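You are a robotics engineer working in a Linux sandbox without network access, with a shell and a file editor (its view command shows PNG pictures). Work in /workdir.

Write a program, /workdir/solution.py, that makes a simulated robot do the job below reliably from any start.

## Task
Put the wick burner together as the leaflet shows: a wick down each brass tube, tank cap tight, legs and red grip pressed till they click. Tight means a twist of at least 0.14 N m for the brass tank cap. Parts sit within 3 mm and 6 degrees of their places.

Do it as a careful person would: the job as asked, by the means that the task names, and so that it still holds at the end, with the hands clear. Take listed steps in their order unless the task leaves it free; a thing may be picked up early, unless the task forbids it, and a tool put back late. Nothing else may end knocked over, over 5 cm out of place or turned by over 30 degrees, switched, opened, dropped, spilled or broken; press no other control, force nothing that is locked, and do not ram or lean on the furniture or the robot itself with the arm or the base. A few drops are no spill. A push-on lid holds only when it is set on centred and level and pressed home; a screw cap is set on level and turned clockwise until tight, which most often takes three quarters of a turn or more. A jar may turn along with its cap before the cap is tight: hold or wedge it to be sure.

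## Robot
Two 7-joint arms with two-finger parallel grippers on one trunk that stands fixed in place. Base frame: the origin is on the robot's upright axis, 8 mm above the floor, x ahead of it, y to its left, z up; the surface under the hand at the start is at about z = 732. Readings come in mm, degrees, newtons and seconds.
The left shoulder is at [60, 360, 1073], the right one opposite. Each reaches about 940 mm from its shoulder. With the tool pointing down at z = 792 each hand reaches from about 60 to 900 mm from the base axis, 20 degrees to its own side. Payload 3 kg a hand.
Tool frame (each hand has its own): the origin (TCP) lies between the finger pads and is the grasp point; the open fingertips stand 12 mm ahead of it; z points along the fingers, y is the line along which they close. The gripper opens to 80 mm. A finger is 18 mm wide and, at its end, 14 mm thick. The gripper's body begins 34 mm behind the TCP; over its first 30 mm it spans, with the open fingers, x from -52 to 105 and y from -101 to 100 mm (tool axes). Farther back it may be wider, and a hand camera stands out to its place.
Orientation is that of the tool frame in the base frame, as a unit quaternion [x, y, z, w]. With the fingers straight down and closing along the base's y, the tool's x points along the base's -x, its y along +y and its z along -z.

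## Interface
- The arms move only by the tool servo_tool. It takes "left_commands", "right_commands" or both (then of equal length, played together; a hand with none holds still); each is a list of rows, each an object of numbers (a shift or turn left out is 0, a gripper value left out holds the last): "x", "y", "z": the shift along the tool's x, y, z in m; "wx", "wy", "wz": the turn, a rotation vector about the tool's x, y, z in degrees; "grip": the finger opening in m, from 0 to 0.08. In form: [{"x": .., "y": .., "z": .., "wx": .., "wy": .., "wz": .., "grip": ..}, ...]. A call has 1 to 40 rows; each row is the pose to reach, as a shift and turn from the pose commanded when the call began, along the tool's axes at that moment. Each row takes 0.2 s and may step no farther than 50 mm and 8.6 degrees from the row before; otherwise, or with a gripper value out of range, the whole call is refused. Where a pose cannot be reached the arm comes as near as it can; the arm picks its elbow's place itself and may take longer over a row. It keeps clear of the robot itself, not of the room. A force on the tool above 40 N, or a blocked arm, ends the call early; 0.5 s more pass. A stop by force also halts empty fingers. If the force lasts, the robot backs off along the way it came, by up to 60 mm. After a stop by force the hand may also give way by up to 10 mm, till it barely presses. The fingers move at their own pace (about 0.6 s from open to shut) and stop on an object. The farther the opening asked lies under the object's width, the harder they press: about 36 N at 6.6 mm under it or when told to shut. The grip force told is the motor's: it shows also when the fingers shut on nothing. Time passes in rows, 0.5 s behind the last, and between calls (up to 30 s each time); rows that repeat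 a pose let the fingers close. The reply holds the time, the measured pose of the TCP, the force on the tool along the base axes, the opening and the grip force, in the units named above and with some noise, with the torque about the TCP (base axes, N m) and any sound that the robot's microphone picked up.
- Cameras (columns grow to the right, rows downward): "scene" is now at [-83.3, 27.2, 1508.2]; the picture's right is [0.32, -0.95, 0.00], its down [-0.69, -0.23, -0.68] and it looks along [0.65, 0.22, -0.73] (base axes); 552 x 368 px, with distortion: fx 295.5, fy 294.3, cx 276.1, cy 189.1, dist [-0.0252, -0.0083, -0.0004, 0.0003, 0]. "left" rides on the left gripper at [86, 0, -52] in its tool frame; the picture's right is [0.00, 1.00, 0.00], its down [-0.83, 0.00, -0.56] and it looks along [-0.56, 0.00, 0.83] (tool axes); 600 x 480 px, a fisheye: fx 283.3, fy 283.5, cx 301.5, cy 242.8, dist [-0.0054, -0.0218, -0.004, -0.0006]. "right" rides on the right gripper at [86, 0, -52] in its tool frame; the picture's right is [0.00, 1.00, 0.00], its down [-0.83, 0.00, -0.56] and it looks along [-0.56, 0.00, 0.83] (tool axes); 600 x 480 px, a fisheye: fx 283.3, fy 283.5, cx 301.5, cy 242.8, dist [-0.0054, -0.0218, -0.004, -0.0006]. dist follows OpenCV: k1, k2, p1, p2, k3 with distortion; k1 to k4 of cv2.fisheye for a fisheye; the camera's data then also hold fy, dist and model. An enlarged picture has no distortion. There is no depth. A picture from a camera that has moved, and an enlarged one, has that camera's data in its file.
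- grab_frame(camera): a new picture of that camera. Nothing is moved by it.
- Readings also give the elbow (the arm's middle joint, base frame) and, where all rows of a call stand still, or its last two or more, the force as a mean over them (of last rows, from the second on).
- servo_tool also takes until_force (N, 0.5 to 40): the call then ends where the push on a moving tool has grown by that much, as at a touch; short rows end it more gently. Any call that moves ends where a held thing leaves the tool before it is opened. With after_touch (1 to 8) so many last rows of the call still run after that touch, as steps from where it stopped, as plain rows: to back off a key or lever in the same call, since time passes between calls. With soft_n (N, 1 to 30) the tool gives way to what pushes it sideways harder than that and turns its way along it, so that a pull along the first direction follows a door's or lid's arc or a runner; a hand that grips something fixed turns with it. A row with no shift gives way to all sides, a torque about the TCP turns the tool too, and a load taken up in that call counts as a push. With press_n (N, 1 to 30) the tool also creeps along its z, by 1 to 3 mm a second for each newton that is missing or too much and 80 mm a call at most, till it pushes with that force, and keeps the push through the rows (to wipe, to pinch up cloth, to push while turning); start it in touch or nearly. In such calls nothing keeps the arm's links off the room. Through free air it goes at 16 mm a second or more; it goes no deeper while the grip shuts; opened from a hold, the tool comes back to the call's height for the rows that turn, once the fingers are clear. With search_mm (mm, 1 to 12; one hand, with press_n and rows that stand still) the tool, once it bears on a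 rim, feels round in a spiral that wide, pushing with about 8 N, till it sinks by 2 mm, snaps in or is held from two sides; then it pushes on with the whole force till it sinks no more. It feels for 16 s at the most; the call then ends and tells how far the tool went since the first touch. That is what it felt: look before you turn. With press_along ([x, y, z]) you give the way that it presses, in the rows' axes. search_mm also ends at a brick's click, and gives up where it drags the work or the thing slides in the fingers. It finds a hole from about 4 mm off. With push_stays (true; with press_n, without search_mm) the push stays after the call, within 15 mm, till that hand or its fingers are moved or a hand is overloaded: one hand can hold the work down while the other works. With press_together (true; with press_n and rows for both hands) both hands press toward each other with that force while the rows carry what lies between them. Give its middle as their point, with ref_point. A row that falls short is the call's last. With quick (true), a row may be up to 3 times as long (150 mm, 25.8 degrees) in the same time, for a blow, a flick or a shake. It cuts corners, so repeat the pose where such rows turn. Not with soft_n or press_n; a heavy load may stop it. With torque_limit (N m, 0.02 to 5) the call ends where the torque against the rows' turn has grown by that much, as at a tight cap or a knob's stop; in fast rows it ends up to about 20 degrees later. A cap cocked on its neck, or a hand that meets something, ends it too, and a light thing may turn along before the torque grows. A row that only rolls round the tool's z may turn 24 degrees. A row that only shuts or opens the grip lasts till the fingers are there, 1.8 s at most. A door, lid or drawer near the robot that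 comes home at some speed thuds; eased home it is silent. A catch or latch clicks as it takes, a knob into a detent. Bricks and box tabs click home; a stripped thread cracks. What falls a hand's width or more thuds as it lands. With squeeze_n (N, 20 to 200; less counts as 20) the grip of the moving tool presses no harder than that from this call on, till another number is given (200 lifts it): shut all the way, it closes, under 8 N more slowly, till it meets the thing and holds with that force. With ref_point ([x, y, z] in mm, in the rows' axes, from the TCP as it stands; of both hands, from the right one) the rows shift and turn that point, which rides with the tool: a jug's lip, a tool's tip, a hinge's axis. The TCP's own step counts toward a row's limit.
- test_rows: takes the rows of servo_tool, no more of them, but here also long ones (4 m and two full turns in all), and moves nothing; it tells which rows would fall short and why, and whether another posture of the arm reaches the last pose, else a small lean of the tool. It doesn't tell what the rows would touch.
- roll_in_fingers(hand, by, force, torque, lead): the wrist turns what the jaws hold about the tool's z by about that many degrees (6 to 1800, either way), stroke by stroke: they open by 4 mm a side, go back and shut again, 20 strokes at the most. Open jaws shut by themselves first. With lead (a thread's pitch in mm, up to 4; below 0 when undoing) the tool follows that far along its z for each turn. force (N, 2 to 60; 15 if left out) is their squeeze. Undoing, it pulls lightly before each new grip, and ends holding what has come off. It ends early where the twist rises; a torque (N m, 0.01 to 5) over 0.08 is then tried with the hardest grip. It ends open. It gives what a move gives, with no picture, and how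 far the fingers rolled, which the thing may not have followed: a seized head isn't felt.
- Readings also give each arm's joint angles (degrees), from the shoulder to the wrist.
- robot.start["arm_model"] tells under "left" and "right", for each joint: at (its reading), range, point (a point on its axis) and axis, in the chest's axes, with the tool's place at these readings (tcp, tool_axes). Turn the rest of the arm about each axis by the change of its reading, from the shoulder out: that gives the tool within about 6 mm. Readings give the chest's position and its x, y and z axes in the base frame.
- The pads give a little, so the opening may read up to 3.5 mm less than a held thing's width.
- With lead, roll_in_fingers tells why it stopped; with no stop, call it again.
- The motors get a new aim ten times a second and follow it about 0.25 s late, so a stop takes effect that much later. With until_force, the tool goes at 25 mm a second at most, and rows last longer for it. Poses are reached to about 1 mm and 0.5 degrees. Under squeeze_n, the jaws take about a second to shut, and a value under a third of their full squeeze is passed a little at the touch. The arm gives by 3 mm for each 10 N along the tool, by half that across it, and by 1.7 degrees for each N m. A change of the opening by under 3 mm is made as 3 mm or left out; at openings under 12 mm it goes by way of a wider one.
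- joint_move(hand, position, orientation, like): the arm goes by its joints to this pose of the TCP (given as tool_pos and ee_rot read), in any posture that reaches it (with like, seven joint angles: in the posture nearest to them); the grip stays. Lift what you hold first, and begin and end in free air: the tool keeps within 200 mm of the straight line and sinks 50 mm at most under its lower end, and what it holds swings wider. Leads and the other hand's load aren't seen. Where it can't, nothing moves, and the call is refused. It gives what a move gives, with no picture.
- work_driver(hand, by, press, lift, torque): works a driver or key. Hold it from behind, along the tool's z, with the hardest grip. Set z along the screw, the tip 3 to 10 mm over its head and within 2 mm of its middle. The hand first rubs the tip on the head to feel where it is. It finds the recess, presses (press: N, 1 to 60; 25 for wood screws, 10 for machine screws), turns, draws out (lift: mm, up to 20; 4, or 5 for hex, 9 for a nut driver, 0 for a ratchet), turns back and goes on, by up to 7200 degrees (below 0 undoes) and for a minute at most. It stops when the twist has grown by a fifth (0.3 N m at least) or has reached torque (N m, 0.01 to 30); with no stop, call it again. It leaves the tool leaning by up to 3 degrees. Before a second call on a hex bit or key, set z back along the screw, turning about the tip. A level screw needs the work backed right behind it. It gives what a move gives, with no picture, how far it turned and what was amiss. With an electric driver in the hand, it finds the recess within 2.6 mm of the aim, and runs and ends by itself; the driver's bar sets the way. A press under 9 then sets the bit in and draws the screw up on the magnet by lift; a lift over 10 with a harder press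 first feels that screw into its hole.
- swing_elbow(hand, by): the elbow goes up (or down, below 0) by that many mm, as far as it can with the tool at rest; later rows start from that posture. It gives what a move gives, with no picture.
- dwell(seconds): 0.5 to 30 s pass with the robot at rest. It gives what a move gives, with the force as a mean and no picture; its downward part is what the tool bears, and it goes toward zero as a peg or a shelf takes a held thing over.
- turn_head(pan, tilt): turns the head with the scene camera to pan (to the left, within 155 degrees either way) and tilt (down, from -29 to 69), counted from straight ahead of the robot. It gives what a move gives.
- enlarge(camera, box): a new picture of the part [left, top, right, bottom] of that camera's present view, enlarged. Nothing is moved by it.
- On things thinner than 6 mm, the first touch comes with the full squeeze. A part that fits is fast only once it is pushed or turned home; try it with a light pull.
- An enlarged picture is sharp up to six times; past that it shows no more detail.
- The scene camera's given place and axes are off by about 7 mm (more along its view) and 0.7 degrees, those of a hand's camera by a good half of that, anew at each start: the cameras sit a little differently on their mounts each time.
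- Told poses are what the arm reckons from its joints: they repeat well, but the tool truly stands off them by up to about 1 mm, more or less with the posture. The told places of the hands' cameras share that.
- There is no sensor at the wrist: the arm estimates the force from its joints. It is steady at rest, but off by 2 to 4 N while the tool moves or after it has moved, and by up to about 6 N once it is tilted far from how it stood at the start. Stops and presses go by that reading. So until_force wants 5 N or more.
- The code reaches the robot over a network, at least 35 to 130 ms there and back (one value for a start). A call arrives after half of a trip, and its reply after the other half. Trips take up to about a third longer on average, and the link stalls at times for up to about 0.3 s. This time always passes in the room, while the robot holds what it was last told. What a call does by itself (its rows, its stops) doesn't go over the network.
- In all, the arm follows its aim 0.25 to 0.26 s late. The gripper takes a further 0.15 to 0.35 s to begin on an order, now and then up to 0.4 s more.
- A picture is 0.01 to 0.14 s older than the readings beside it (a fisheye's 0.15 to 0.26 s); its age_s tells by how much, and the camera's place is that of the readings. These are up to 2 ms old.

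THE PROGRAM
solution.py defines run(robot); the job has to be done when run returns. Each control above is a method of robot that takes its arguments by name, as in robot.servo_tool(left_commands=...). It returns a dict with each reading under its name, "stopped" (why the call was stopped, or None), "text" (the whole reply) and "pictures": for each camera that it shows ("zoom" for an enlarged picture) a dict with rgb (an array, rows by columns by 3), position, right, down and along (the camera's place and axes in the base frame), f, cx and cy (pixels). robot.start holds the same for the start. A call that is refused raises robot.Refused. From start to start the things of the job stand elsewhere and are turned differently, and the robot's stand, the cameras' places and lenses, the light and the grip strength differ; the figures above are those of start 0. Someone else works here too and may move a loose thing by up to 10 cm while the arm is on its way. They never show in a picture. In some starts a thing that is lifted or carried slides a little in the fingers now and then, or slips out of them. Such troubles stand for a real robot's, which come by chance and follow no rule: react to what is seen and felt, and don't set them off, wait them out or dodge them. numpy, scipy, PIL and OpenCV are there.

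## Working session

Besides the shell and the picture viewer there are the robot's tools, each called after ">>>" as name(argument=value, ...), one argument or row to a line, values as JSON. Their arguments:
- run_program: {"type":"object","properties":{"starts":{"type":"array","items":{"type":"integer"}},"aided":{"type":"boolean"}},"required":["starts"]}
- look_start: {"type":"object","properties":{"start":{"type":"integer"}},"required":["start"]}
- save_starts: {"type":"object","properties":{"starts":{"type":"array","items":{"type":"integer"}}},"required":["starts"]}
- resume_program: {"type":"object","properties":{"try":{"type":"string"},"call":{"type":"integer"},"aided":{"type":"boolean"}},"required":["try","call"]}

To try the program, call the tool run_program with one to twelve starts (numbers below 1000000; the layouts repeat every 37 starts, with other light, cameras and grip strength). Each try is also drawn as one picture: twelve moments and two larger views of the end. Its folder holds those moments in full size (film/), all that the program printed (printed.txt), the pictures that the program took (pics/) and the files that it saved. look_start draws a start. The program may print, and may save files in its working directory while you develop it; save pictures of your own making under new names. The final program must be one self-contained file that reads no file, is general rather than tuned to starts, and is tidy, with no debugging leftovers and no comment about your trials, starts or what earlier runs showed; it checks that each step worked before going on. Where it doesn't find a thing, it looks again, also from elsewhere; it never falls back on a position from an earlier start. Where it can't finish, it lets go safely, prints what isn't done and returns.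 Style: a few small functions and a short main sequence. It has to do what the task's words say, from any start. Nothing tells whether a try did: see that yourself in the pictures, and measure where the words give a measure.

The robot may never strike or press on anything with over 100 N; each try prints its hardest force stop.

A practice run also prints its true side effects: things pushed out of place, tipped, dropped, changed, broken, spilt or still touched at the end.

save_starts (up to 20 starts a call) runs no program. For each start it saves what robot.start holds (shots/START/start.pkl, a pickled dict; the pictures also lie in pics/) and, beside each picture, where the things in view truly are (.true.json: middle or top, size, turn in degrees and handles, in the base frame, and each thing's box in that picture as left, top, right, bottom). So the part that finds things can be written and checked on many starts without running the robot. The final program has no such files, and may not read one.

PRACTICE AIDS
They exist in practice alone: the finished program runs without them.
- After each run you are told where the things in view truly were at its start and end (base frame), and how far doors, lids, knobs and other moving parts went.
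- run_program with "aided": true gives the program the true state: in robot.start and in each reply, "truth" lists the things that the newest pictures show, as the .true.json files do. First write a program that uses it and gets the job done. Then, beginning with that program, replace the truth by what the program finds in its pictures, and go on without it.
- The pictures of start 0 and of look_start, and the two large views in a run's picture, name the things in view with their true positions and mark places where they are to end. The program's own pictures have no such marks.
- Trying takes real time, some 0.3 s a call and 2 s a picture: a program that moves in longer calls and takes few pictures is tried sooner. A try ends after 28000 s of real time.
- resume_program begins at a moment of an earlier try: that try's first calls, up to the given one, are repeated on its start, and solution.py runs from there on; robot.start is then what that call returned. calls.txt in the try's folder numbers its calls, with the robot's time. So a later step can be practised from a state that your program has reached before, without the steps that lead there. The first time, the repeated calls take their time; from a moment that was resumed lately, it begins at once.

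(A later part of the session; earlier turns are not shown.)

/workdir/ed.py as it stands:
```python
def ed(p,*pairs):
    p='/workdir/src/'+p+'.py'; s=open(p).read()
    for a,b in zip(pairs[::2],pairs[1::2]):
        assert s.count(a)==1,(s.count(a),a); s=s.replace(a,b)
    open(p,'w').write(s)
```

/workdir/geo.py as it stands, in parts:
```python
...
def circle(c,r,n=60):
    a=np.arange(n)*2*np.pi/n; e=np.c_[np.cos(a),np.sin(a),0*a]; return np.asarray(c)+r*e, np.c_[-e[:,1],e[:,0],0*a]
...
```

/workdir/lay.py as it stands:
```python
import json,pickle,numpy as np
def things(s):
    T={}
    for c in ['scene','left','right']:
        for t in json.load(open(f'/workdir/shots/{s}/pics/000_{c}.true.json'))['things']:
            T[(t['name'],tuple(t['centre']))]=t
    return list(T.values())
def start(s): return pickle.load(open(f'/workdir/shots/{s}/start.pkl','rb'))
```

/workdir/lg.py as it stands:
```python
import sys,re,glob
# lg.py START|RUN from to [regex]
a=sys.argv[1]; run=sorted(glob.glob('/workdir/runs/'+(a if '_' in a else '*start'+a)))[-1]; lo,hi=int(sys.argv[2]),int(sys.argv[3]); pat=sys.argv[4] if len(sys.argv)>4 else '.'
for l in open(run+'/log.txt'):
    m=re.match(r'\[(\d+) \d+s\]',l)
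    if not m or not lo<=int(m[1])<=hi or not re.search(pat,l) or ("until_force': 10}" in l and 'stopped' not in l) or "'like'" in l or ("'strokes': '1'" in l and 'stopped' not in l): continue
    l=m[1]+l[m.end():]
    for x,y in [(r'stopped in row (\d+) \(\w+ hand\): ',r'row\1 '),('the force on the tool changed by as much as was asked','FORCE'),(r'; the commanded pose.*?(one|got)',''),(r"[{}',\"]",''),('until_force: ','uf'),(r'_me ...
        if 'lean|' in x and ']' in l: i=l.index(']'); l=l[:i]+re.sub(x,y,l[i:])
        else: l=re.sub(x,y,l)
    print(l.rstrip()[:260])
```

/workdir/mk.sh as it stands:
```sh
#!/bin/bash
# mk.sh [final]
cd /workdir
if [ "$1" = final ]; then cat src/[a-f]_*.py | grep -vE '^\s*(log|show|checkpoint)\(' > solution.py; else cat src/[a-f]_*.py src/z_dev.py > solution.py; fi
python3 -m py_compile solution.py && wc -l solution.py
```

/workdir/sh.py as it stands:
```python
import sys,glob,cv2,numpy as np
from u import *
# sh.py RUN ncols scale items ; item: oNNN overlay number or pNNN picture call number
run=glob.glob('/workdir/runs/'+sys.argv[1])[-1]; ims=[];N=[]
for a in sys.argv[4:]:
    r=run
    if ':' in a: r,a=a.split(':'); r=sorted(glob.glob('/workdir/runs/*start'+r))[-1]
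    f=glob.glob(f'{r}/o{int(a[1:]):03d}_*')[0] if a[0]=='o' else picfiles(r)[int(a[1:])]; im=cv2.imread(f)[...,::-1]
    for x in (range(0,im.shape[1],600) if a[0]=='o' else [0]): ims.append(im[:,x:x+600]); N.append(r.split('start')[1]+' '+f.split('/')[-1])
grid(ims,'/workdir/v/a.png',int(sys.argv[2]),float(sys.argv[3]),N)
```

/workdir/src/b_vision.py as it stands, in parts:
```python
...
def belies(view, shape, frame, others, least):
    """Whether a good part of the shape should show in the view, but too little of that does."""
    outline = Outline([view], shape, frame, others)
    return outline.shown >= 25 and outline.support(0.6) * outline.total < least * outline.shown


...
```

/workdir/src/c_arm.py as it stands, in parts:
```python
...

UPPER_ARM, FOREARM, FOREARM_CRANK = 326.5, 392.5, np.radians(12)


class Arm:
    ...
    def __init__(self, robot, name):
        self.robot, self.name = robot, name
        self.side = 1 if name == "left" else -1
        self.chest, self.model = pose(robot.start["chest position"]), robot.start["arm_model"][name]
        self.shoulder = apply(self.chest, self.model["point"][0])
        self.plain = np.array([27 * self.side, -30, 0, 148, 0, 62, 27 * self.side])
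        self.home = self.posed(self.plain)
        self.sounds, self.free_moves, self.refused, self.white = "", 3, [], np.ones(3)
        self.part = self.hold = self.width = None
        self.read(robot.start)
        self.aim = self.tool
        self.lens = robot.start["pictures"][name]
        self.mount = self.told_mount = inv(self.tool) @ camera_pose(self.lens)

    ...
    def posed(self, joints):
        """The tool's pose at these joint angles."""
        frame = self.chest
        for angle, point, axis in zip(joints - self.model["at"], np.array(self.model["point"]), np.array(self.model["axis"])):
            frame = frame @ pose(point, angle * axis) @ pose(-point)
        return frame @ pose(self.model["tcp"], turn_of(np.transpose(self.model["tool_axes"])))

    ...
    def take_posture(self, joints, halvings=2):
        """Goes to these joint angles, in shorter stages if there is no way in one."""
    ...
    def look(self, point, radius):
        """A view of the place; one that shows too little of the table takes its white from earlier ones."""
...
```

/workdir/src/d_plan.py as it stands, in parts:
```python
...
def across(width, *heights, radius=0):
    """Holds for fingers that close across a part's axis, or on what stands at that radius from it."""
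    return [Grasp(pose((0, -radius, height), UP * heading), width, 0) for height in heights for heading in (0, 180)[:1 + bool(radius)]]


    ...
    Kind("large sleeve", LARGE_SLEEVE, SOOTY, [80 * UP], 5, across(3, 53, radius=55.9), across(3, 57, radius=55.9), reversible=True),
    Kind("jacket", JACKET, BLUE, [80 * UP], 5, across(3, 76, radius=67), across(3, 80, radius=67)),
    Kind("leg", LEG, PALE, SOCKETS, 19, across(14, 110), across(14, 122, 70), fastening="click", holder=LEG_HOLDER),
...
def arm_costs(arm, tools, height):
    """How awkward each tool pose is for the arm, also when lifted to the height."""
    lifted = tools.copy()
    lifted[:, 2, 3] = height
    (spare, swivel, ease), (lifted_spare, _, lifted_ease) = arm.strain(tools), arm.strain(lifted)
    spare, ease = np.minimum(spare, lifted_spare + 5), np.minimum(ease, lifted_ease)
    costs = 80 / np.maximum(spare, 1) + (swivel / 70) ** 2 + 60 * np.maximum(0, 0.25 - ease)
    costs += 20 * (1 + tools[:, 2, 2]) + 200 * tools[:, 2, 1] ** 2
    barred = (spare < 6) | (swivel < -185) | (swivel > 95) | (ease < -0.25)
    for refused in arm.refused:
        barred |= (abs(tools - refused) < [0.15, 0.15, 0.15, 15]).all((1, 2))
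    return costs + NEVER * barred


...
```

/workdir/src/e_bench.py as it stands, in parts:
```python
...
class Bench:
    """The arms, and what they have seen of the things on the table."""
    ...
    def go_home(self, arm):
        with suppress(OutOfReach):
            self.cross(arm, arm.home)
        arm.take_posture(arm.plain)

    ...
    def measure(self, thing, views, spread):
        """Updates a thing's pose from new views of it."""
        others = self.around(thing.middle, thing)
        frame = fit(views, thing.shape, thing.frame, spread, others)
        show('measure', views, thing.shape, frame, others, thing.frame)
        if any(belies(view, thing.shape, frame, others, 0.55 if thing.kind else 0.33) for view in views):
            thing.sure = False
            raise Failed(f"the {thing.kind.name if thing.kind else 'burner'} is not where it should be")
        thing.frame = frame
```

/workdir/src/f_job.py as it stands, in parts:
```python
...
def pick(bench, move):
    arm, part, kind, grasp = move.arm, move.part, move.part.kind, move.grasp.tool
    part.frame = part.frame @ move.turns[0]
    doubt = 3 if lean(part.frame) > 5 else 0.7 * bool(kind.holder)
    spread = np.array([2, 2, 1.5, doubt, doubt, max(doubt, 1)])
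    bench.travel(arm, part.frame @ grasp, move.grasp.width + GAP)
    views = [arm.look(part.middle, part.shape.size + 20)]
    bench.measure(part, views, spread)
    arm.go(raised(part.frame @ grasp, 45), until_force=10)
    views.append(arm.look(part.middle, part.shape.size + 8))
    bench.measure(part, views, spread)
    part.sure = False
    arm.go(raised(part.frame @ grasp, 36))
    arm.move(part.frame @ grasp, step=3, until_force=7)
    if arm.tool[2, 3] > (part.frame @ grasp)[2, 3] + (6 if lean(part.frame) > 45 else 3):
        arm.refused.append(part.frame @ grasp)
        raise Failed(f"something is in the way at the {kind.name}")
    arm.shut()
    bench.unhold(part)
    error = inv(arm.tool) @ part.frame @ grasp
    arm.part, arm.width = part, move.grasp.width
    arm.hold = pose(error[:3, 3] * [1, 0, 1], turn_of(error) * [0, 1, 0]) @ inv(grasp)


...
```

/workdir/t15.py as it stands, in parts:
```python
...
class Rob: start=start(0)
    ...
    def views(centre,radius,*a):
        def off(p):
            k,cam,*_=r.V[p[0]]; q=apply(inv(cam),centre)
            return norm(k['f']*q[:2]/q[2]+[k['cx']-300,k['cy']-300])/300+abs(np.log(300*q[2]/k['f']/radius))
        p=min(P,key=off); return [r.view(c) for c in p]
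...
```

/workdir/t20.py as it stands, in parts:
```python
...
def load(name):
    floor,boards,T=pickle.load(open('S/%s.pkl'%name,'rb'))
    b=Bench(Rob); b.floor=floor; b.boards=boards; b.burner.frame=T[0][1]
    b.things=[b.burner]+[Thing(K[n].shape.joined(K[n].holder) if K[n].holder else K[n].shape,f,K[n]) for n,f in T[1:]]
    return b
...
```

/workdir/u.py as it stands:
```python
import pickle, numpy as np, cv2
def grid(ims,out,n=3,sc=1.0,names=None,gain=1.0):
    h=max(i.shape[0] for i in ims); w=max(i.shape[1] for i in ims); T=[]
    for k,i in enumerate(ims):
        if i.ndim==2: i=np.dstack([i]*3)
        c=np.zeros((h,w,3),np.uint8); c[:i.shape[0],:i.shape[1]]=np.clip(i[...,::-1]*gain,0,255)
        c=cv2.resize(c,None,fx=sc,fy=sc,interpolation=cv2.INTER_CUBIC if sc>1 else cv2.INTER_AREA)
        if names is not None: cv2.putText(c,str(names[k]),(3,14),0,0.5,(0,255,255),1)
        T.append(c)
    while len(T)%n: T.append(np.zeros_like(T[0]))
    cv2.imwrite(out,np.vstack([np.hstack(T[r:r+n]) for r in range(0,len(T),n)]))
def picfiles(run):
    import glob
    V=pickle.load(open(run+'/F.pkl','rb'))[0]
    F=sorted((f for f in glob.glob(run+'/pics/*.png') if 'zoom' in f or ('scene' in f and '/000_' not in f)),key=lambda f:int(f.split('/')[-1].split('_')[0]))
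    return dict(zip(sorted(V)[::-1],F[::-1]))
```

View /workdir/v/a.png

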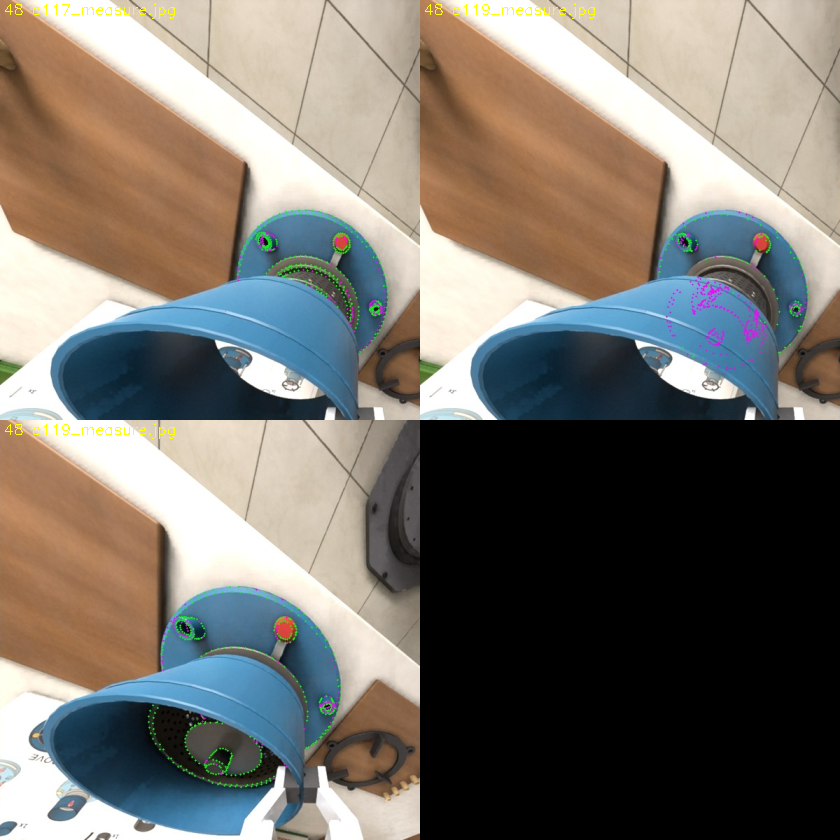

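```bash
cd /workdir && python3 lg.py 022_start64 50 125 | cut -c1-250 | awk 'NR<14 || NR>58' | head -40; echo; python3 lg.py 022_start91 50 330 | grep -v "test_rows" | cut -c1-150 | awk '{k=$2 $3} k=="planwick"{n++; if(n%8!=1) next} {print}' | head -90
```

```text
50 test_rows right hand would fall short: row 2 3 (row 2: the arm would meet the other arm; short by 134.0 mm and 14.0 degrees; another posture of the arm reaches the last pose)
50 plan wick cost 20 hop 7+3 right w7 weak0 tilts [-20 -20]
51 test_rows right hand would fall short: row 2 3 (row 2: the arm would meet the other arm; short by 73.0 mm and 12.0 degrees; another posture of the arm reaches the last pose)
51 plan wick cost 20 hop 7+3 right w7 weak0 tilts [-20 -20]
52 test_rows right hand would fall short: row 2 3 (row 2: the arm would meet the other arm; short by 146.0 mm and 12.0 degrees; another posture of the arm reaches the last pose)
52 plan wick cost 20 hop 8+2 right w7 weak0 tilts [-10 -10]
53 test_rows right hand would fall short: row 2 3 (row 2: the arm would meet the other arm; short by 146.0 mm and 6.0 degrees; another posture of the arm reaches the last pose)
53 plan wick cost 20 hop 7+3 right w7 weak0 tilts [-20 -20]
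54 test_rows right hand would fall short: row 2 3 (row 2: the arm would meet the other arm; short by 98.0 mm and 14.0 degrees; another posture of the arm reaches the last pose)
54 plan wick cost 20 hop 8+2 right w7 weak0 tilts [-10 -10]
55 test_rows right hand would fall short: row 2 3 (row 2: the arm would meet the other arm; short by 110.0 mm and 12.0 degrees; another posture of the arm reaches the last pose)
55 plan wick cost 20 hop 8+3 right w7 weak0 tilts [-20 -20]
56 test_rows right hand would fall short: row 2 3 (row 2: the arm would meet the other arm; short by 158.0 mm and 10.0 degrees; another posture of the arm reaches the last pose)
79 test_rows right hand would fall short: row 2 (row 2: the arm would meet the other arm; short by 74.0 mm and 10.0 degrees; another posture of the arm reaches the last pose)
79 plan wick cost 23 hop 8+5 right w7 weak0 tilts [-30 -30]
80 test_rows right hand would fall short: row 2 3 (row 2: the arm would meet the other arm; short by 114.0 mm and 14.0 degrees; another posture of the arm reaches the last pose)
80 plan wick cost 23 hop 10+3 right w7 weak0 tilts [-25 -25]
82 test_rows right hand would fall short: row 4 (row 4: the arm would meet the other arm; short by 22.0 mm and 0.0 degrees; another posture of the arm reaches the last pose)
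82 plan wick cost 23 hop 8+5 right w7 weak4 tilts [-20 -20]
83 test_rows right hand would fall short: row 3 4 (row 3: the arm would meet the other arm; short by 69.0 mm and 16.0 degrees; another posture of the arm reaches the last pose)
83 plan wick cost 23 hop 11+2 right w7 weak0 tilts [-15 -15]
84 test_rows right hand would fall short: row 2 3 (row 2: the arm would meet the other arm; short by 147.0 mm and 6.0 degrees; another posture of the arm reaches the last pose)
84 plan wick cost 23 hop 10+4 right w7 weak0 tilts [0 0]
85 test_rows right hand would fall short: row 3 4 (row 3: the arm would meet the other arm; short by 159.0 mm and 143.0 degrees; another posture of the arm reaches the last pose)
85 plan wick cost 23 hop 8+5 right w7 weak0 tilts [15 15]
86 test_rows right hand would fall short: row 3 4 (row 3: the arm would meet the other arm; short by 161.0 mm and 141.0 degrees; another posture of the arm reaches the last pose)
86 plan wick cost 23 hop 8+5 right w7 weak0 tilts [-30 -30]
87 test_rows right hand would fall short: row 2 (row 2: the arm would meet the other arm; short by 37.0 mm and 6.0 degrees; another posture of the arm reaches the last pose)
87 plan wick cost 24 hop 8+5 right w7 weak0 tilts [-30 -30]
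88 test_rows right hand would fall short: row 2 3 (row 2: the arm would meet the other arm; short by 126.0 mm and 13.0 degrees; another posture of the arm reaches the last pose)
88 plan wick cost 24 hop 8+5 right w7 weak0 tilts [20 20]
89 test_rows right hand would fall short: row 3 4 (row 3: the arm would meet the other arm; short by 154.0 mm and 131.0 degrees; another posture of the arm reaches the last pose)
89 plan wick cost 24 hop 9+5 right w7 weak0 tilts [10 10]
90 test_rows right hand would fall short: row 3 4 (row 3: the arm would meet the other arm; short by 155.0 mm and 134.0 degrees; another posture of the arm reaches the last pose)
90 plan wick cost 24 hop 9+5 right w7 weak0 tilts [20 20]
91 test_rows right hand would fall short: row 3 4 (row 3: the arm would meet the other arm; short by 146.0 mm and 122.0 degrees; another posture of the arm reaches the last pose)
91 plan wick cost 24 hop 9+5 right w7 weak0 tilts [15 15]
92 test_rows right hand would fall short: row 3 4 (row 3: the arm would meet the other arm; short by 168.0 mm and 151.0 degrees; another posture of the arm reaches the last pose)
92 plan wick cost 24 hop 10+4 right w7 weak0 tilts [-25 -25]
94 test_rows right hand would fall short: row 4 (row 4: the arm would meet the other arm; short by 22.0 mm and 0.0 degrees; another posture of the arm reaches the last pose)

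50 plan wick cost 18 hop 6+2 right w7 weak0 tilts [-20 -20]
58 plan wick cost 19 hop 8+1 right w7 weak0 tilts [0 0]
66 plan wick cost 19 hop 7+2 right w7 weak0 tilts [-15 -15]
74 plan wick cost 20 hop 9+1 right w7 weak0 tilts [0 0]
82 plan wick cost 21 hop 9+2 right w7 weak0 tilts [5 5]
90 plan wick cost 22 hop 10+2 right w7 weak0 tilts [-5 -5]
96 SETBACK there is no way to bring the wick to its place
100 o005_burner r122 [0.66 0.70] [732.2 -151.5 736.4] lean 0.0
102 plan wick cost 23 hop 10+2 right w7 weak0 tilts [-20 -20]
110 plan wick cost 23 hop 10+3 right w7 weak0 tilts [10 10]
118 plan wick cost 24 hop 9+5 right w7 weak0 tilts [-30 -30]
126 plan wick cost 24 hop 10+4 right w7 weak0 tilts [20 20]
134 plan wick cost 23 hop 10+3 right w7 weak0 tilts [-25 -25]
143 o006 r8 [0.81] [598.6 258.1 747.3] lean 0.3 d [0.1 -3.0 1.3] rot [-0.2 -0.1 -0.]
145 o007 r8 [0.78 0.82] [598.6 257.9 747.7] lean 0.1 d [0.0 -0.1 0.4] rot [0.1 -0.0 0.]
147 r t188 uf7 [599.3 255.2 791.1] F [-0.1 -0.8 1.2] op 16.2 0.1
148 r t191 squeeze_n: 20 [599.3 255.2 791.2] F [-0.1 -0.8 1.3] op 6.6 19.3 [22.0 75.6 42.3 58.7 -26.3 42.8 -50.7]
149 r t192 squeeze_n: 200 [599.3 255.2 791.2] F [-0.1 -0.7 1.3] op 6.3 34.6 [22.0 75.6 42.3 58.7 -26.3 42.8 -50.7]
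153 o008_hold r3 [0.89] [773.8 -161.7 860.8] lean 1.6 d [1.2 0.9 0.0] rot [1.3 -1.1 0.]
154 o009 r122 [0.67] [732.2 -150.9 736.8] lean 0.0 d [0.0 0.6 0.3] rot [0. 0. 0.1]
156 o010_hold r3 [0.86] [773.4 -161.4 828.8] lean 1.1 d [-0.0 -0.2 -0.0] rot [-0.9 0.8 0.]
157 o011 r122 [0.65 0.72] [732.2 -150.8 737.2] lean 0.0 d [-0.0 0.1 0.4] rot [0. 0. 0.0]
159 r t210 uf7 [770.7 -163.2 839.4] F [1.0 -0.1 0.8] op 6.3 35.0
159 height [0.29 0.08 10.92]
166 o012 r122 [0.77 0.74] [732.4 -151.0 736.8] lean 0.0 d [0.2 -0.2 -0.4] rot [0. 0. -0.2]
166 o013_confirm r3 [0.72 0.80] [774.3 -161.4 784.9] lean 0.8
166 CONFIRM wick [0.69 -0.05 -0.3] 0.8 [0.7 0.8]
166 DONE wick 7
173 plan wick cost 23 hop 11+2 right w7 weak0 tilts [-20 -20]
187 plan wick cost 24 hop 9+5 right w7 weak0 tilts [-30 -30]
199 plan wick cost 25 hop 11+4 right w7 weak0 tilts [20 20]
211 plan wick cost 25 hop 14+1 right w7 weak0 tilts [-10 -10]
220 plan wick cost 24 hop 10+4 right w7 weak6 tilts [-15 -15]
230 plan wick cost 26 hop 9+6 right w7 weak0 tilts [-30 -30]
240 plan wick cost 26 hop 11+5 right w7 weak6 tilts [-20 -20]
249 SETBACK there is no way to bring the wick to its place
254 o014_burner r122 [0.69 0.68] [732.3 -151.8 736.7] lean 0.0
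254 plan wick cost 27 hop 14+2 right w7 weak0 tilts [10 10]
265 plan wick cost 27 hop 15+2 right w7 weak0 tilts [10 10]
275 o015 r8 [0.82] [568.8 254.4 748.4] lean 0.2 d [0.7 -1.9 1.4] rot [-0.0 0.1 -0.]
277 o016 r8 [0.78 0.81] [569.0 254.5 747.6] lean 0.2 d [0.2 0.0 -0.7] rot [0.2 -0.0 -0.]
279 r t288 uf7 [570.1 252.4 791.1] F [-0.4 -0.6 1.3] op 16.2 0.2
280 r t290 squeeze_n: 20 [570.1 252.4 791.1] F [-0.4 -0.6 1.4] op 6.3 29.3 [22.0 84.4 58.9 46.7 -43.1 65.6 105.4]
281 r t292 squeeze_n: 200 [570.2 252.4 791.1] F [-0.5 -0.7 1.4] op 6.3 28.9 [22.0 84.4 58.9 46.7 -43.1 65.6 105.4]
286 o017_hold r3 [0.87] [754.8 -189.5 861.0] lean 0.2 d [0.0 -0.2 -0.0] rot [0.0 0.2 0.]
287 o018 r122 [0.71] [733.0 -151.2 737.2] lean 0.0 d [0.7 0.6 0.4] rot [0. 0. -0.1]
289 o019_hold r3 [0.76] [755.0 -188.5 828.4] lean 0.5 d [0.0 -0.1 0.] rot [0.1 -0.1 -0.]
290 o020 r122 [0.69 0.84] [732.5 -150.9 736.7] lean 0.0 d [-0.5 0.3 -0.4] rot [0. 0. 0.1]
292 r t310 uf7 [754.6 -185.1 838.2] F [0.3 0.3 1.8] op 6.3 29.3
292 height [0.42 0.09 10.32]
300 o021 r122 [0.71 0.66] [733.1 -151.2 736.0] lean 0.0 d [0.6 -0.3 -0.7] rot [0. 0. 0.2]
300 o022_confirm r3 [0.80 0.82] [755.3 -187.9 783.8] lean 1.1
300 CONFIRM wick [1.3 -0.3 -0.97] 1.1 [0.8 0.8]
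300 DONE wick 6
304 plan wick cost 23 hop 11+2 right w7 weak0 tilts [-20 -20]
319 o023 r8 [0.86] [745.9 280.2 746.8] lean 0.2 d [-1.4 -2.8 1.0] rot [0.1 0.0 0.]
321 o024 r8 [0.57 0.81] [746.7 280.8 746.1] lean 0.6 d [0.8 0.5 -0.7] rot [0.2 0.4 0.]
323 l t348 uf7 [743.5 282.0 789.2] F [-1.7 -0.7 -1.3] op 15.8 0.1
324 l t351 squeeze_n: 20 [743.5 282.0 789.2] F [-1.6 -0.9 1.1] op 6.6 29.7 [-2.0 44.3 12.5 110.2 29.5 -3.1 -45.1]
325 l t352 squeeze_n: 200 [743.5 282.0 789.2] F [-1.5 -1.2 1.1] op 6.6 30.0 [-2.0 44.3 12.5 110.2 29.5 -3.1 -45.1]
329 o025_hold r3 [0.92] [771.0 -129.5 863.2] lean 0.7 d [0.4 -0.4 0.6] rot [-0.5 -0.3 0.]
330 o026 r122 [0.67] [731.7 -152.0 736.1] lean 0.0 d [-1.4 -0.8 0.1] rot [0. 0. 0.1]
```

```bash
cd /workdir && grep -n "home" old/src019/c_arm.py; python3 - <<'E'
import pickle
for s in (64,91):
    J=pickle.load(open('runs/022_start%d/J.pkl'%s,'rb'))
    for j in J:
        if j[0]<145 and (j[0]>36 or j[0]<8): print(s,j)
E
python3 lg.py 022_start91 50 330 test_rows | cut -c1-170 | awk 'NR%12==1'; grep -c test_rows runs/022_*/log.txt
```

```text
10:        self.home = hand_pose(self.shoulder + [330, 170 * self.side, 0], 0, 0)
60:        """Goes home by the joints, into the plain posture with the elbow up."""
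61:        self.read(self.robot.joint_move(hand=self.name, position=self.home[:3, 3].tolist(), orientation=[0, 1, 0, 0],
108:            self.go(self.home @ spin(heading), grip=80, wait=4)
64 (1, 'left', [397.6, 187.8, 1073.0], [24.1, -30.0, 2.7, 148.1, 1.5, 62.0, 25.7], 80.0)
64 (4, 'right', [398.1, -532.3, 1073.9], [-9.8, -31.2, -15.9, 147.8, -9.2, 62.7, -19.2], 80.0)
64 (101, 'right', [756.7, -195.6, 1064.3], [-4.1, 33.6, 24.3, 74.4, -13.5, 74.6, -40.3], 80.0)
64 (103, 'right', [742.8, -143.8, 1064.8], [8.4, 32.2, 12.8, 74.4, -7.2, 74.0, 50.9], 80.0)
64 (114, 'right', [652.3, 249.1, 946.5], [19.9, 60.5, 42.7, 65.6, -55.6, 40.8, 31.4], 16.0)
64 (117, 'right', [652.1, 249.2, 844.0], [22.6, 69.8, 38.3, 62.0, -60.3, 34.2, 34.4], 16.0)
64 (119, 'right', [651.0, 249.7, 834.8], [23.0, 70.6, 37.8, 61.6, -60.6, 33.5, 34.6], 16.0)
64 (120, 'right', [651.0, 248.9, 798.4], [24.7, 74.5, 35.5, 58.6, -61.3, 31.2, 35.1], 16.0)
64 (121, 'right', [651.1, 248.9, 798.4], [24.7, 74.5, 35.5, 58.6, -61.3, 31.2, 35.1], 6.4)
64 (122, 'right', [651.1, 248.9, 798.4], [24.7, 74.5, 35.5, 58.6, -61.3, 31.2, 35.1], 6.4)
64 (123, 'right', [651.5, 249.2, 824.2], [23.9, 71.4, 36.2, 60.9, -60.4, 32.3, 34.9], 6.4)
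64 (124, 'right', [651.4, 249.2, 912.1], [20.5, 63.1, 41.3, 65.6, -58.3, 38.2, 33.3], 6.4)
64 (125, 'right', [811.5, -172.1, 913.0], [-11.4, 45.3, 30.0, 90.4, -56.7, 27.5, 51.1], 6.4)
64 (128, 'right', [811.5, -171.8, 880.6], [-9.4, 48.2, 27.3, 89.1, -58.5, 26.0, 52.8], 6.4)
64 (131, 'right', [811.9, -171.5, 873.5], [-9.4, 49.1, 27.4, 88.6, -58.1, 25.9, 52.3], 6.4)
64 (132, 'right', [811.5, -171.7, 847.8], [-8.7, 51.9, 26.3, 87.4, -60.7, 24.5, 54.4], 6.4)
64 (133, 'right', [811.5, -171.8, 847.8], [-8.7, 51.9, 26.3, 87.4, -60.7, 24.5, 54.4], 16.6)
64 (134, 'right', [811.3, -171.0, 944.5], [-12.6, 42.7, 32.3, 90.5, -52.2, 30.8, 47.1], 16.6)
64 (135, 'right', [768.5, -252.0, 1024.4], [-45.3, 48.1, 67.0, 92.0, -34.6, 54.5, -33.9], 79.7)
64 (138, 'right', [736.9, -123.0, 1024.2], [-8.0, 31.7, 37.7, 91.1, -42.6, 58.0, 76.5], 79.7)
64 (141, 'right', [397.2, -531.5, 1073.8], [-39.6, -31.0, 11.8, 148.2, 6.8, 62.2, -32.7], 79.7)
64 (142, 'right', [398.0, -532.1, 1073.8], [-27.3, -30.1, 0.3, 148.1, 0.0, 61.9, -27.0], 79.7)
91 (1, 'left', [398.2, 188.1, 1073.4], [17.3, -30.3, 8.9, 147.9, 5.0, 62.3, 22.7], 79.9)
91 (4, 'right', [397.7, -532.0, 1074.0], [-15.4, -30.6, -10.7, 147.9, -6.1, 62.4, -21.8], 79.9)
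91 (97, 'right', [737.6, -141.7, 1059.4], [2.8, 40.5, 27.4, 63.3, -23.2, 88.4, -34.3], 79.9)
91 (99, 'right', [741.9, -157.3, 1059.0], [4.3, 38.3, 16.3, 64.8, -2.8, 85.1, 46.1], 79.9)
91 (140, 'right', [624.3, 19.1, 1021.1], [7.9, 29.1, 32.0, 90.0, -16.7, 65.7, -5.1], 79.9)
91 (141, 'right', [599.1, 258.0, 936.2], [18.6, 63.0, 47.4, 62.3, -24.8, 52.6, -46.7], 16.2)
91 (144, 'right', [599.9, 255.5, 835.4], [20.4, 71.0, 43.8, 61.5, -26.1, 45.1, -49.2], 16.2)
50 test_rows right hand would fall short: row 2 3 (row 2: the arm would meet the other arm; short by 165.0 mm and 15.0 degrees; another posture of the arm reaches the las
62 test_rows right hand would fall short: row 2 3 (row 2: the arm would meet the other arm; short by 155.0 mm and 17.0 degrees; another posture of the arm reaches the las
74 test_rows right hand would fall short: row 2 3 (row 2: the arm would meet the other arm; short by 167.0 mm and 12.0 degrees; another posture of the arm reaches the las
86 test_rows right hand would fall short: row 3 4 (row 3: the arm would meet the other arm; short by 135.0 mm and 32.0 degrees; another posture of the arm reaches the las
102 test_rows right hand would fall short: row 3 4 (row 3: the arm would meet the other arm; short by 125.0 mm and 41.0 degrees; another posture of the arm reaches the la
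114 test_rows right hand would fall short: row 3 4 (row 3: the arm would meet the other arm; short by 107.0 mm and 106.0 degrees; another posture of the arm reaches the l
126 test_rows right hand would fall short: row 3 4 (row 3: the arm would meet the other arm; short by 89.0 mm and 83.0 degrees; another posture of the arm reaches the las
167 test_rows right hand would fall short: row 3 4 (row 3: the arm would meet the other arm; short by 50.0 mm and 16.0 degrees; another posture of the arm reaches the las
189 test_rows right hand would fall short: row 4 (row 4: the arm would meet the other arm; short by 11.0 mm and 0.0 degrees; another posture of the arm reaches the last p
207 test_rows right hand would fall short: row 4 (row 4: the arm would meet the other arm; short by 33.0 mm and 0.0 degrees; another posture of the arm reaches the last p
221 test_rows right hand would fall short: row 3 4 (row 3: the arm would meet the other arm; short by 82.0 mm and 28.0 degrees; another posture of the arm reaches the las
236 test_rows right hand would fall short: row 3 4 (row 3: the arm would meet the other arm; short by 121.0 mm and 123.0 degrees; another posture of the arm reaches the l
255 test_rows right hand would fall short: row 2 3 (row 2: the arm would meet the other arm; short by 35.0 mm and 2.0 degrees; no clear posture reaches the last pose from
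301 test_rows right hand would fall short: row 3 4 (row 3: the arm would meet the other arm; short by 83.0 mm and 29.0 degrees; another posture of the arm reaches the las
runs/022_start39/log.txt:15
runs/022_start43/log.txt:1
runs/022_start48/log.txt:7
runs/022_start56/log.txt:0
runs/022_start61/log.txt:4
runs/022_start64/log.txt:122
runs/022_start83/log.txt:0
runs/022_start87/log.txt:27
runs/022_start91/log.txt:198
runs/022_start92/log.txt:0
runs/022_start95/log.txt:0
runs/022_start96/log.txt:0
```

```bash
cd /workdir && python3 - <<'E'
from ed import ed
ed('c_arm','''        self.plain = np.array([27 * self.side, -30, 0, 148, 0, 62, 27 * self.side])
        self.home = self.posed(self.plain)''','''        self.home = self.posed(PLAIN_POSTURE)''',
'np.radians(12)\n','np.radians(12)\nPLAIN_POSTURE = np.array([-27, -30, 0, 148, 0, 62, -27])\n')
ed('e_bench','arm.take_posture(arm.plain)','arm.take_posture(PLAIN_POSTURE)',
'if any(belies(view, thing.shape, frame, others, 0.55 if thing.kind else 0.33) for view in views):','if belies(views[-1], thing.shape, frame, others, 0.55 if thing.kind else 0.33):',
'''"""Updates a thing's pose from new views of it."""''','''"""Updates a thing's pose from views of it, the newest last."""''')
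E
./mk.sh; python3 - <<'E'
from t15 import *
b=Bench(Rob)
for a in b.arms: print(a.home.round(2))
E
python3 lg.py 022_start61 196 222 | cut -c1-170; echo; python3 lg.py 022_start61 375 440 | cut -c1-170; echo;  python3 lg.py 022_start61 632 672 | cut -c1-170; echo; grep -n "40 N\|above 40\|stopped" runs/022_start95/log.txt | grep -v "as much as was asked" | cut -c1-330;  python3 lg.py 022_start83 265 295 | cut -c1-170
```

```text
1268 solution.py
[[  -1.    -0.     0.   397.8]
 [  -0.     1.    -0.   532.2]
 [  -0.    -0.    -1.  1073.5]
 [   0.     0.     0.     1. ]]
[[  -1.    -0.    -0.   397.7]
 [  -0.     1.    -0.  -532.1]
 [   0.    -0.    -1.  1073.5]
 [   0.     0.     0.     1. ]]
196 o044 r122 [0.71 0.67] [626.9 -316.3 735.8] lean 0.0 d [-0.5 -0.1 1.] rot [0. 0. -0.1]
196 o045_confirm r3 [0.65 0.75] [652.2 -281.6 783.6] lean 0.7
196 CONFIRM wick [-0.15 -0.2 0.8] 0.7 [0.6 0.7]
196 DONE wick 3
196 plan wick cost 20 hop 7+3 right w7 weak0 tilts [-20 -20]
202 o046 r8 [0.79] [754.4 86.6 746.2] lean 0.3 d [1.1 0.1 -0.9] rot [-0.0 0.2 -0.]
204 o047 r8 [0.79 0.26] [754.9 86.7 745.0] lean 0.6 d [0.5 0.1 -1.2] rot [-0.3 0.1 0.]
204 SETBACK the wick is not where it should be
209 o048_burner r122 [0.53 0.60] [627.4 -317.0 735.4] lean 0.0
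215 o049_inspect r3 [0.55 0.54] [753.7 87.7 746.5] lean 0.0
215 plan wick cost 20 hop 7+3 right w7 weak0 tilts [-20 -20]
221 o050 r3 [0.74] [753.1 87.1 747.4] lean 0.1 d [-0.6 -0.5 0.9] rot [0.0 -0.0 -0.]

376 o083 r122 [0.66 0.61] [626.9 -316.2 735.8] lean 0.0 d [-0.2 0.3 -0.2] rot [0. 0. -0.4]
376 o084_confirm r10 [0.77 0.70] [529.5 -293.3 789.3] lean 0.4
376 CONFIRM red grip [0.88 0.98 -0.76] 0.4 [0.7 0.7]
376 DONE red grip 0
376 plan tank cap cost 16 hop 5+1 right w31 weak0 tilts [10 10]
382 o085 r16 [0.86] [450.9 -400.7 733.4] lean 0.0 d [1.0 0.6 -2.2] rot [0. 0. 0.]
384 o086 r16 [0.81 0.89] [450.7 -400.9 734.2] lean 0.0 d [-0.2 -0.1 0.7] rot [0. 0. 0.]
386 r t736 uf7 [452.5 -401.4 757.8] F [0.5 -0.5 2.3] op 40.0 0.1 stopped: row14 FORCE
386 SETBACK something is in the way at the tank cap
391 o087_burner r122 [0.59 0.54] [627.4 -316.2 735.6] lean 0.0
396 o088_inspect r16 [0.69 0.75] [449.3 -400.9 737.0] lean 0.0
396 plan tank cap cost 17 hop 5+1 right w31 weak0 tilts [10 10]
402 o089 r16 [0.87] [450.9 -400.6 733.3] lean 0.0 d [1.6 0.2 -3.7] rot [0. 0. -0.]
404 o090 r16 [0.87 0.86] [450.9 -400.6 733.4] lean 0.0 d [-0.0 0.0 0.0] rot [0. 0. -0.]
406 r t785 uf7 [452.8 -400.5 756.2] F [0.1 -0.5 3.6] op 40.0 0.5 stopped: row13 FORCE
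406 SETBACK something is in the way at the tank cap
411 o091_burner r122 [0.53 0.58] [627.3 -317.0 735.6] lean 0.0
416 o092_inspect r16 [0.71 0.75] [449.8 -401.2 736.5] lean 0.0
416 plan tank cap cost 17 hop 5+1 right w31 weak0 tilts [10 10]
422 o093 r16 [0.87] [450.9 -400.7 733.8] lean 0.0 d [1.0 0.4 -2.7] rot [0. 0. -0.]
424 o094 r16 [0.84 0.92] [450.8 -400.7 734.0] lean 0.0 d [-0.0 0.0 0.2] rot [0. 0. -0.]
426 r t834 uf7 [452.1 -400.1 755.7] F [1.4 -0.4 -0.3] op 40.0 0.0 stopped: row13 FORCE
427 r t836 squeeze_n: 20 [452.1 -400.2 755.7] F [1.4 -0.7 -0.3] op 30.2 16.8 [-14.6 21.6 6.7 147.9 -20.4 20.8 -8.6]
428 r t837 squeeze_n: 200 [452.1 -400.2 755.7] F [1.4 -0.5 -0.4] op 29.9 42.2 [-14.6 21.6 6.7 147.9 -20.4 20.8 -8.6]
432 o095_hold r16 [0.88] [655.9 -415.2 861.3] lean 1.2 d [-0.3 -0.7 0.1] rot [-1.2 -0.1 -0.]
433 o096 r122 [0.61] [626.7 -316.7 734.1] lean 0.0 d [-0.6 0.3 -1.4] rot [0. 0. 0.4]
435 o097_hold r16 [0.87] [655.7 -414.5 806.1] lean 0.1 d [-0.2 -0.2 0.0] rot [0.0 0.3 -0.]
436 o098 r122 [0.51 0.59] [626.8 -316.2 734.3] lean 0.0 d [0.1 0.5 0.2] rot [0. 0. 0.5]
438 r t854 uf7 [657.7 -413.8 811.4] F [0.3 -0.6 1.4] op 29.9 41.2 stopped: row6 FORCE
438 height [-0.24 0.15 7.97]

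633 o142_hold r68 [0.76] [626.2 -318.2 831.8] lean 0.3 d [-0.0 -0.1 -0.8] rot [0.0 0.5 0.]
634 o143 r122 [0.26 0.71] [625.4 -318.1 735.1] lean 0.0 d [-0.2 0.1 0.2] rot [0. 0. 0.0]
638 r t1393 uf6 [589.3 -619.4 827.9] F [1.4 -1.1 1.0] op 2.2 43.6
639 SETBACK the burner is not where it should be
644 o144_burner r122 [0.58 0.61] [625.6 -318.2 736.7] lean 0.0
648 o145_inspect r68 [0.66 0.70] [576.5 -686.0 745.1] lean 0.5
648 plan jacket cost 14 hop 4+0 right w3 weak0 tilts [0 0]
652 o146 r68 [0.78] [576.9 -685.9 743.9] lean 0.5 d [0.4 0.0 -1.2] rot [-0. -0. 0.]
654 o147 r68 [0.77 0.05] [576.9 -686.0 743.7] lean 0.5 d [-0.0 -0.0 -0.1] rot [0. 0. -0.]
654 SETBACK the jacket is not where it should be
659 o148_burner r122 [0.56 0.62] [625.8 -318.3 736.2] lean 0.0
663 o149_inspect r68 [0.03 0.05] [576.9 -685.9 743.9] lean 0.5
667 seek jacket 0.71 [568. -633. 832.] 179 1
671 o150_inspect r68 [0.64 0.71] [568.0 -632.1 833.3] lean 179.2
671 SETBACK there is no way to bring the jacket to its place

248:[382 1305s]    r t844 {'hand': 'right', 'by': 60, 'force': 20, 'torque': 0.25, 'lead': 3} [781.0, -387.9, 805.4] F [0.7, 1.1, -1.2] op 45.5 0.0 {'stopped': 'the twist at the wrist rose to the torque asked for', 'fingers rolled': '51.0', 'strokes': '2'}
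251:[387 1330s]    r t867 {'hand': 'right', 'by': 60, 'force': 20, 'torque': 0.25, 'lead': 3} [780.4, -386.9, 806.2] F [-1.0, -0.6, 0.3] op 46.5 0.0 {'stopped': 'the twist at the wrist rose to the torque asked for', 'fingers rolled': '22.0', 'strokes': '2'}
254:[392 1357s]    r t891 {'hand': 'right', 'by': 60, 'force': 20, 'torque': 0.25, 'lead': 3} [780.3, -387.6, 807.0] F [0.8, 0.2, 0.5] op 45.8 0.1 {'stopped': 'the twist at the wrist rose to the torque asked for', 'fingers rolled': '22.0', 'strokes': '2'}
387:[590 2022s]    r t1321 {'press_n': 28} [832.0, -301.0, 891.3] F [-5.5, -1.0, 3.3] op 13.6 20.0 {'stopped': 'stopped in row 9 (right hand): the force on the tool passed its limit at 40 N (the readings are from after the stop); the commanded pose is now the measured one', 'heard': 'snap'}
266 o067 r122 [0.67 0.75] [705.2 -307.3 735.8] lean 0.0 d [-0.6 1.3 -0.9] rot [0. 0. 0.2]
266 o068_confirm r3 [0.80 0.79] [724.0 -346.2 783.8] lean 0.3
266 CONFIRM wick [0.18 1.63 -1.01] 0.3 [0.8 0.7]
266 DONE wick 0
266 plan red grip cost 53 hop 6+3 right w20 weak0 tilts [18 15] stop [-349. -81. 20.] lean 90
272 o069 r10 [0.77] [590.9 -460.7 741.1] lean 86.4 d [0.4 -0.4 -4.6] rot [1. 0.0 0.8]
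274 o070 r10 [0.27 0.79] [590.8 -462.0 743.8] lean 86.4 d [-0.1 -1.3 2.7] rot [-0. 0.0 -0.3]
274 SETBACK the red grip is not where it should be
279 o071_burner r122 [0.61 0.66] [704.8 -307.2 736.8] lean 0.0
283 o072_inspect r10 [0.76 0.75] [590.9 -460.1 745.4] lean 87.3
283 plan red grip cost 51 hop 10+2 right w20 weak0 tilts [3 0] stop [-191. -106. 19.] lean 90
287 o073 r10 [0.78] [590.9 -461.8 741.6] lean 87.0 d [-0.0 -1.6 -3.8] rot [0.3 -0. 0.8]
289 o074 r10 [0.67 0.68] [590.4 -460.7 746.0] lean 88.2 d [-0.4 1.0 4.4] rot [-1.2 -0.1 -0.7]
291 r t572 uf7 [588.9 -447.5 754.5] F [-0.4 1.5 0.1] op 29.2 0.0
292 r t574 squeeze_n: 20 [588.9 -447.5 754.5] F [-0.1 1.3 0.7] op 19.7 17.5 [-22.6 33.5 11.2 127.0 -12.2 21.0 82.1]
293 r t575 squeeze_n: 200 [588.9 -447.5 754.5] F [-0.2 1.4 0.8] op 19.2 37.1 [-22.6 33.5 11.2 127.0 -12.2 21.0 82.1]
```

```bash
cd /workdir && python3 sh.py 022_start61 4 0.6 o47 o86 o88 83:o70; cp v/a.png v/b.png; python3 - <<'E'
import pickle,numpy as np,cv2,glob
ims=[]
for f in sorted(glob.glob('runs/022_*/B.pkl')):
    floor,boards,T=pickle.load(open(f,'rb')); im=np.full((330,750,3),255,np.uint8)
    P=lambda p:(int((600-p[1])/2),int((1000-p[0])/2))
    for p in boards:
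        u,v=P(p)
        if 0<=u<750 and 0<=v<330: im[v,u]=(120,160,200)
    for n,fr in T: cv2.circle(im,P(fr[:3,3]),{None:61,'tank cap':8,'red grip':5,'jacket':34,'large sleeve':28,'small sleeve':15,'flame spreader':15,'pan ring':47}.get(n,3),(0,0,0),1)
    cv2.putText(im,f[9:16],(5,20),0,.7,(0,0,255),2); ims.append(im)
cv2.imwrite('v/a.png',cv2.resize(np.vstack([np.hstack(ims[i:i+3]) for i in range(0,12,3)]),None,fx=.65,fy=.65,interpolation=cv2.INTER_AREA))
E
```

```text
(no output)
```

View /workdir/v/b.png

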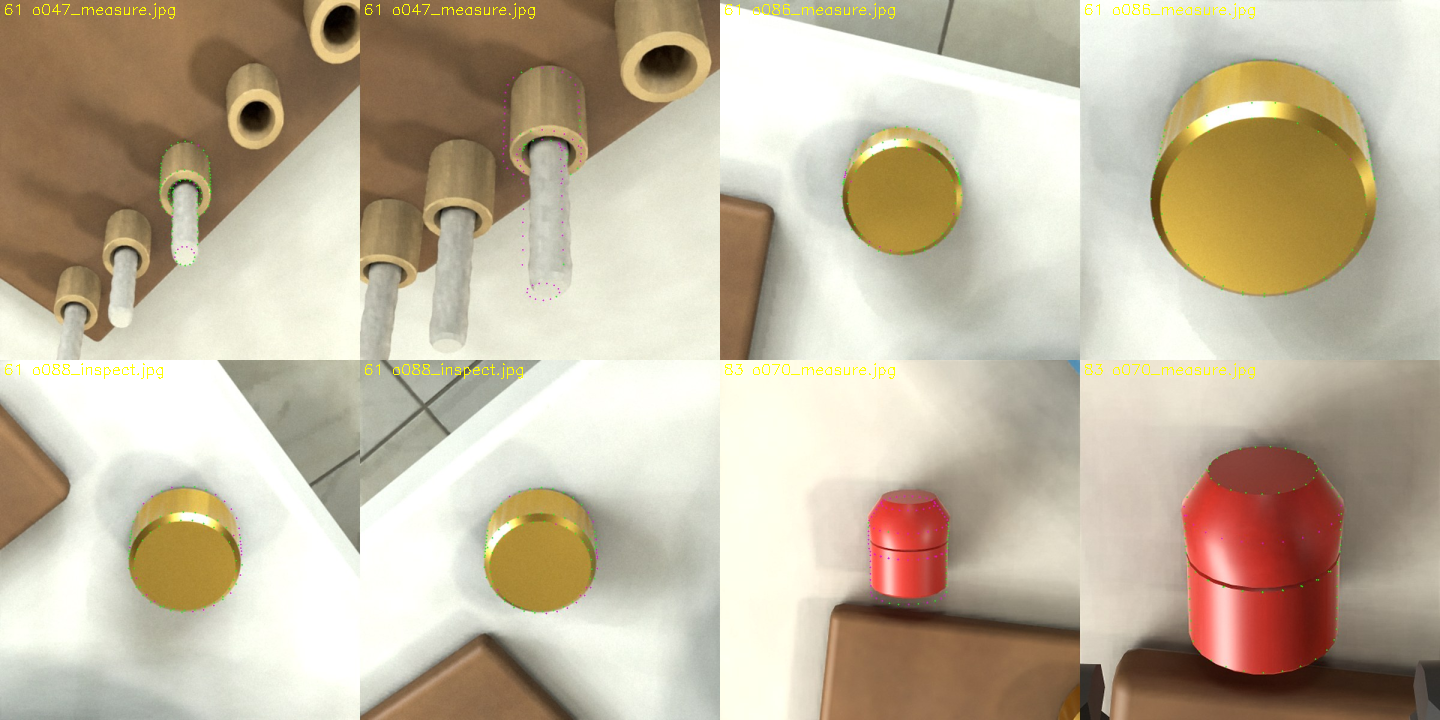

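View /workdir/v/a.png

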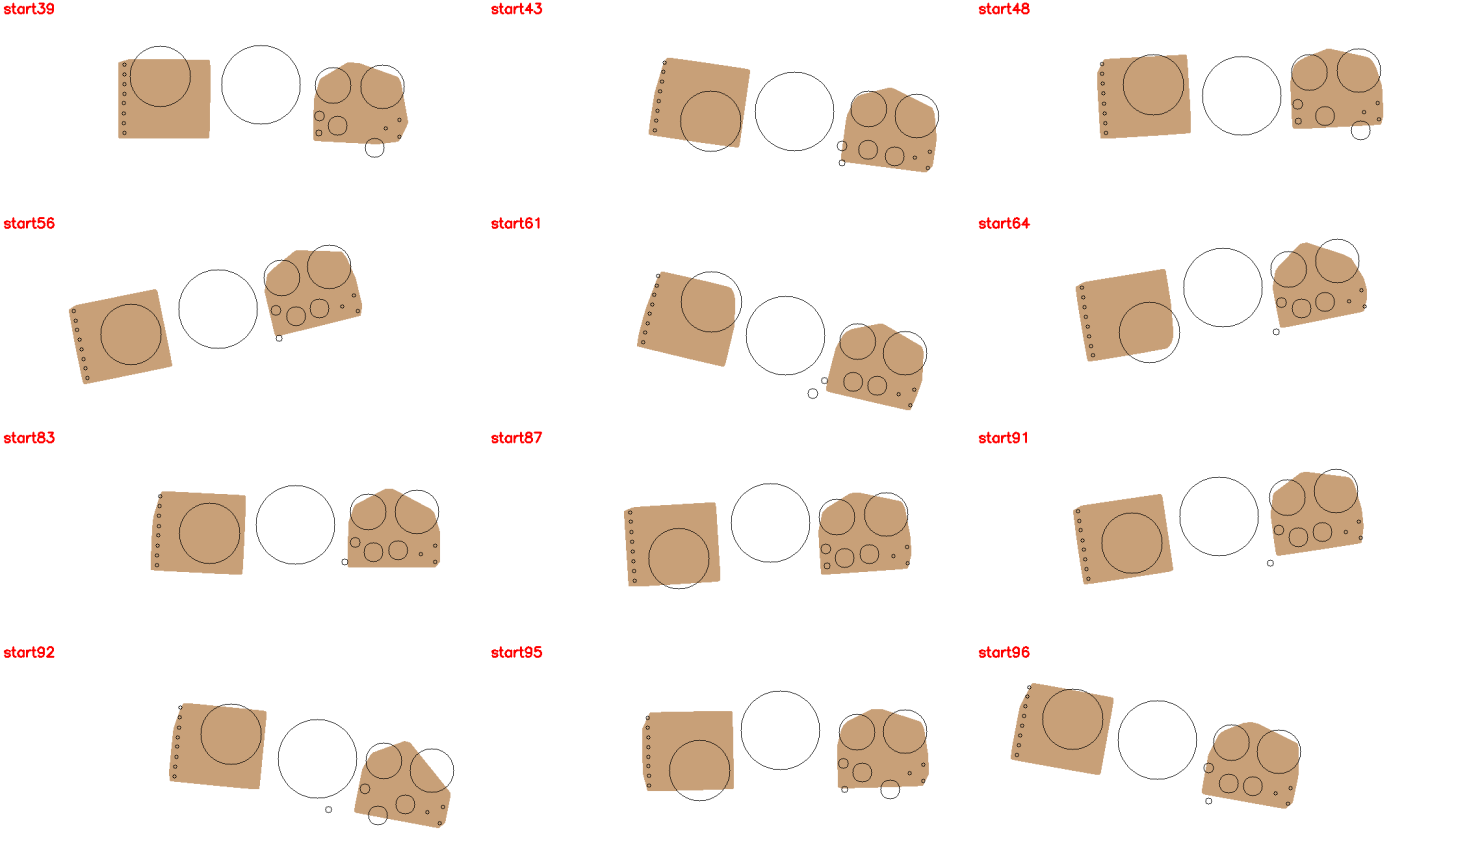

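```bash
cd /workdir && python3 - <<'E'
from ed import ed
ed('f_job','''    views = [arm.look(part.middle, part.shape.size + 20)]
    bench.measure(part, views, spread)''','''    wide = arm.look(part.middle, part.shape.size + 20)
    bench.measure(part, [wide], spread)''',
'''    views.append(arm.look(part.middle, part.shape.size + 8))
    bench.measure(part, views, spread)''','''    close = arm.look(part.middle, part.shape.size + 8)
    bench.measure(part, [wide, close, close], spread)''')
ed('d_plan','across(3, 80, radius=67)),','across(3, 80, radius=67), reversible=True),','[0.15, 0.15, 0.15, 15]','[0.2, 0.2, 0.2, 15]')
E
./mk.sh
```

```text
1268 solution.py
```

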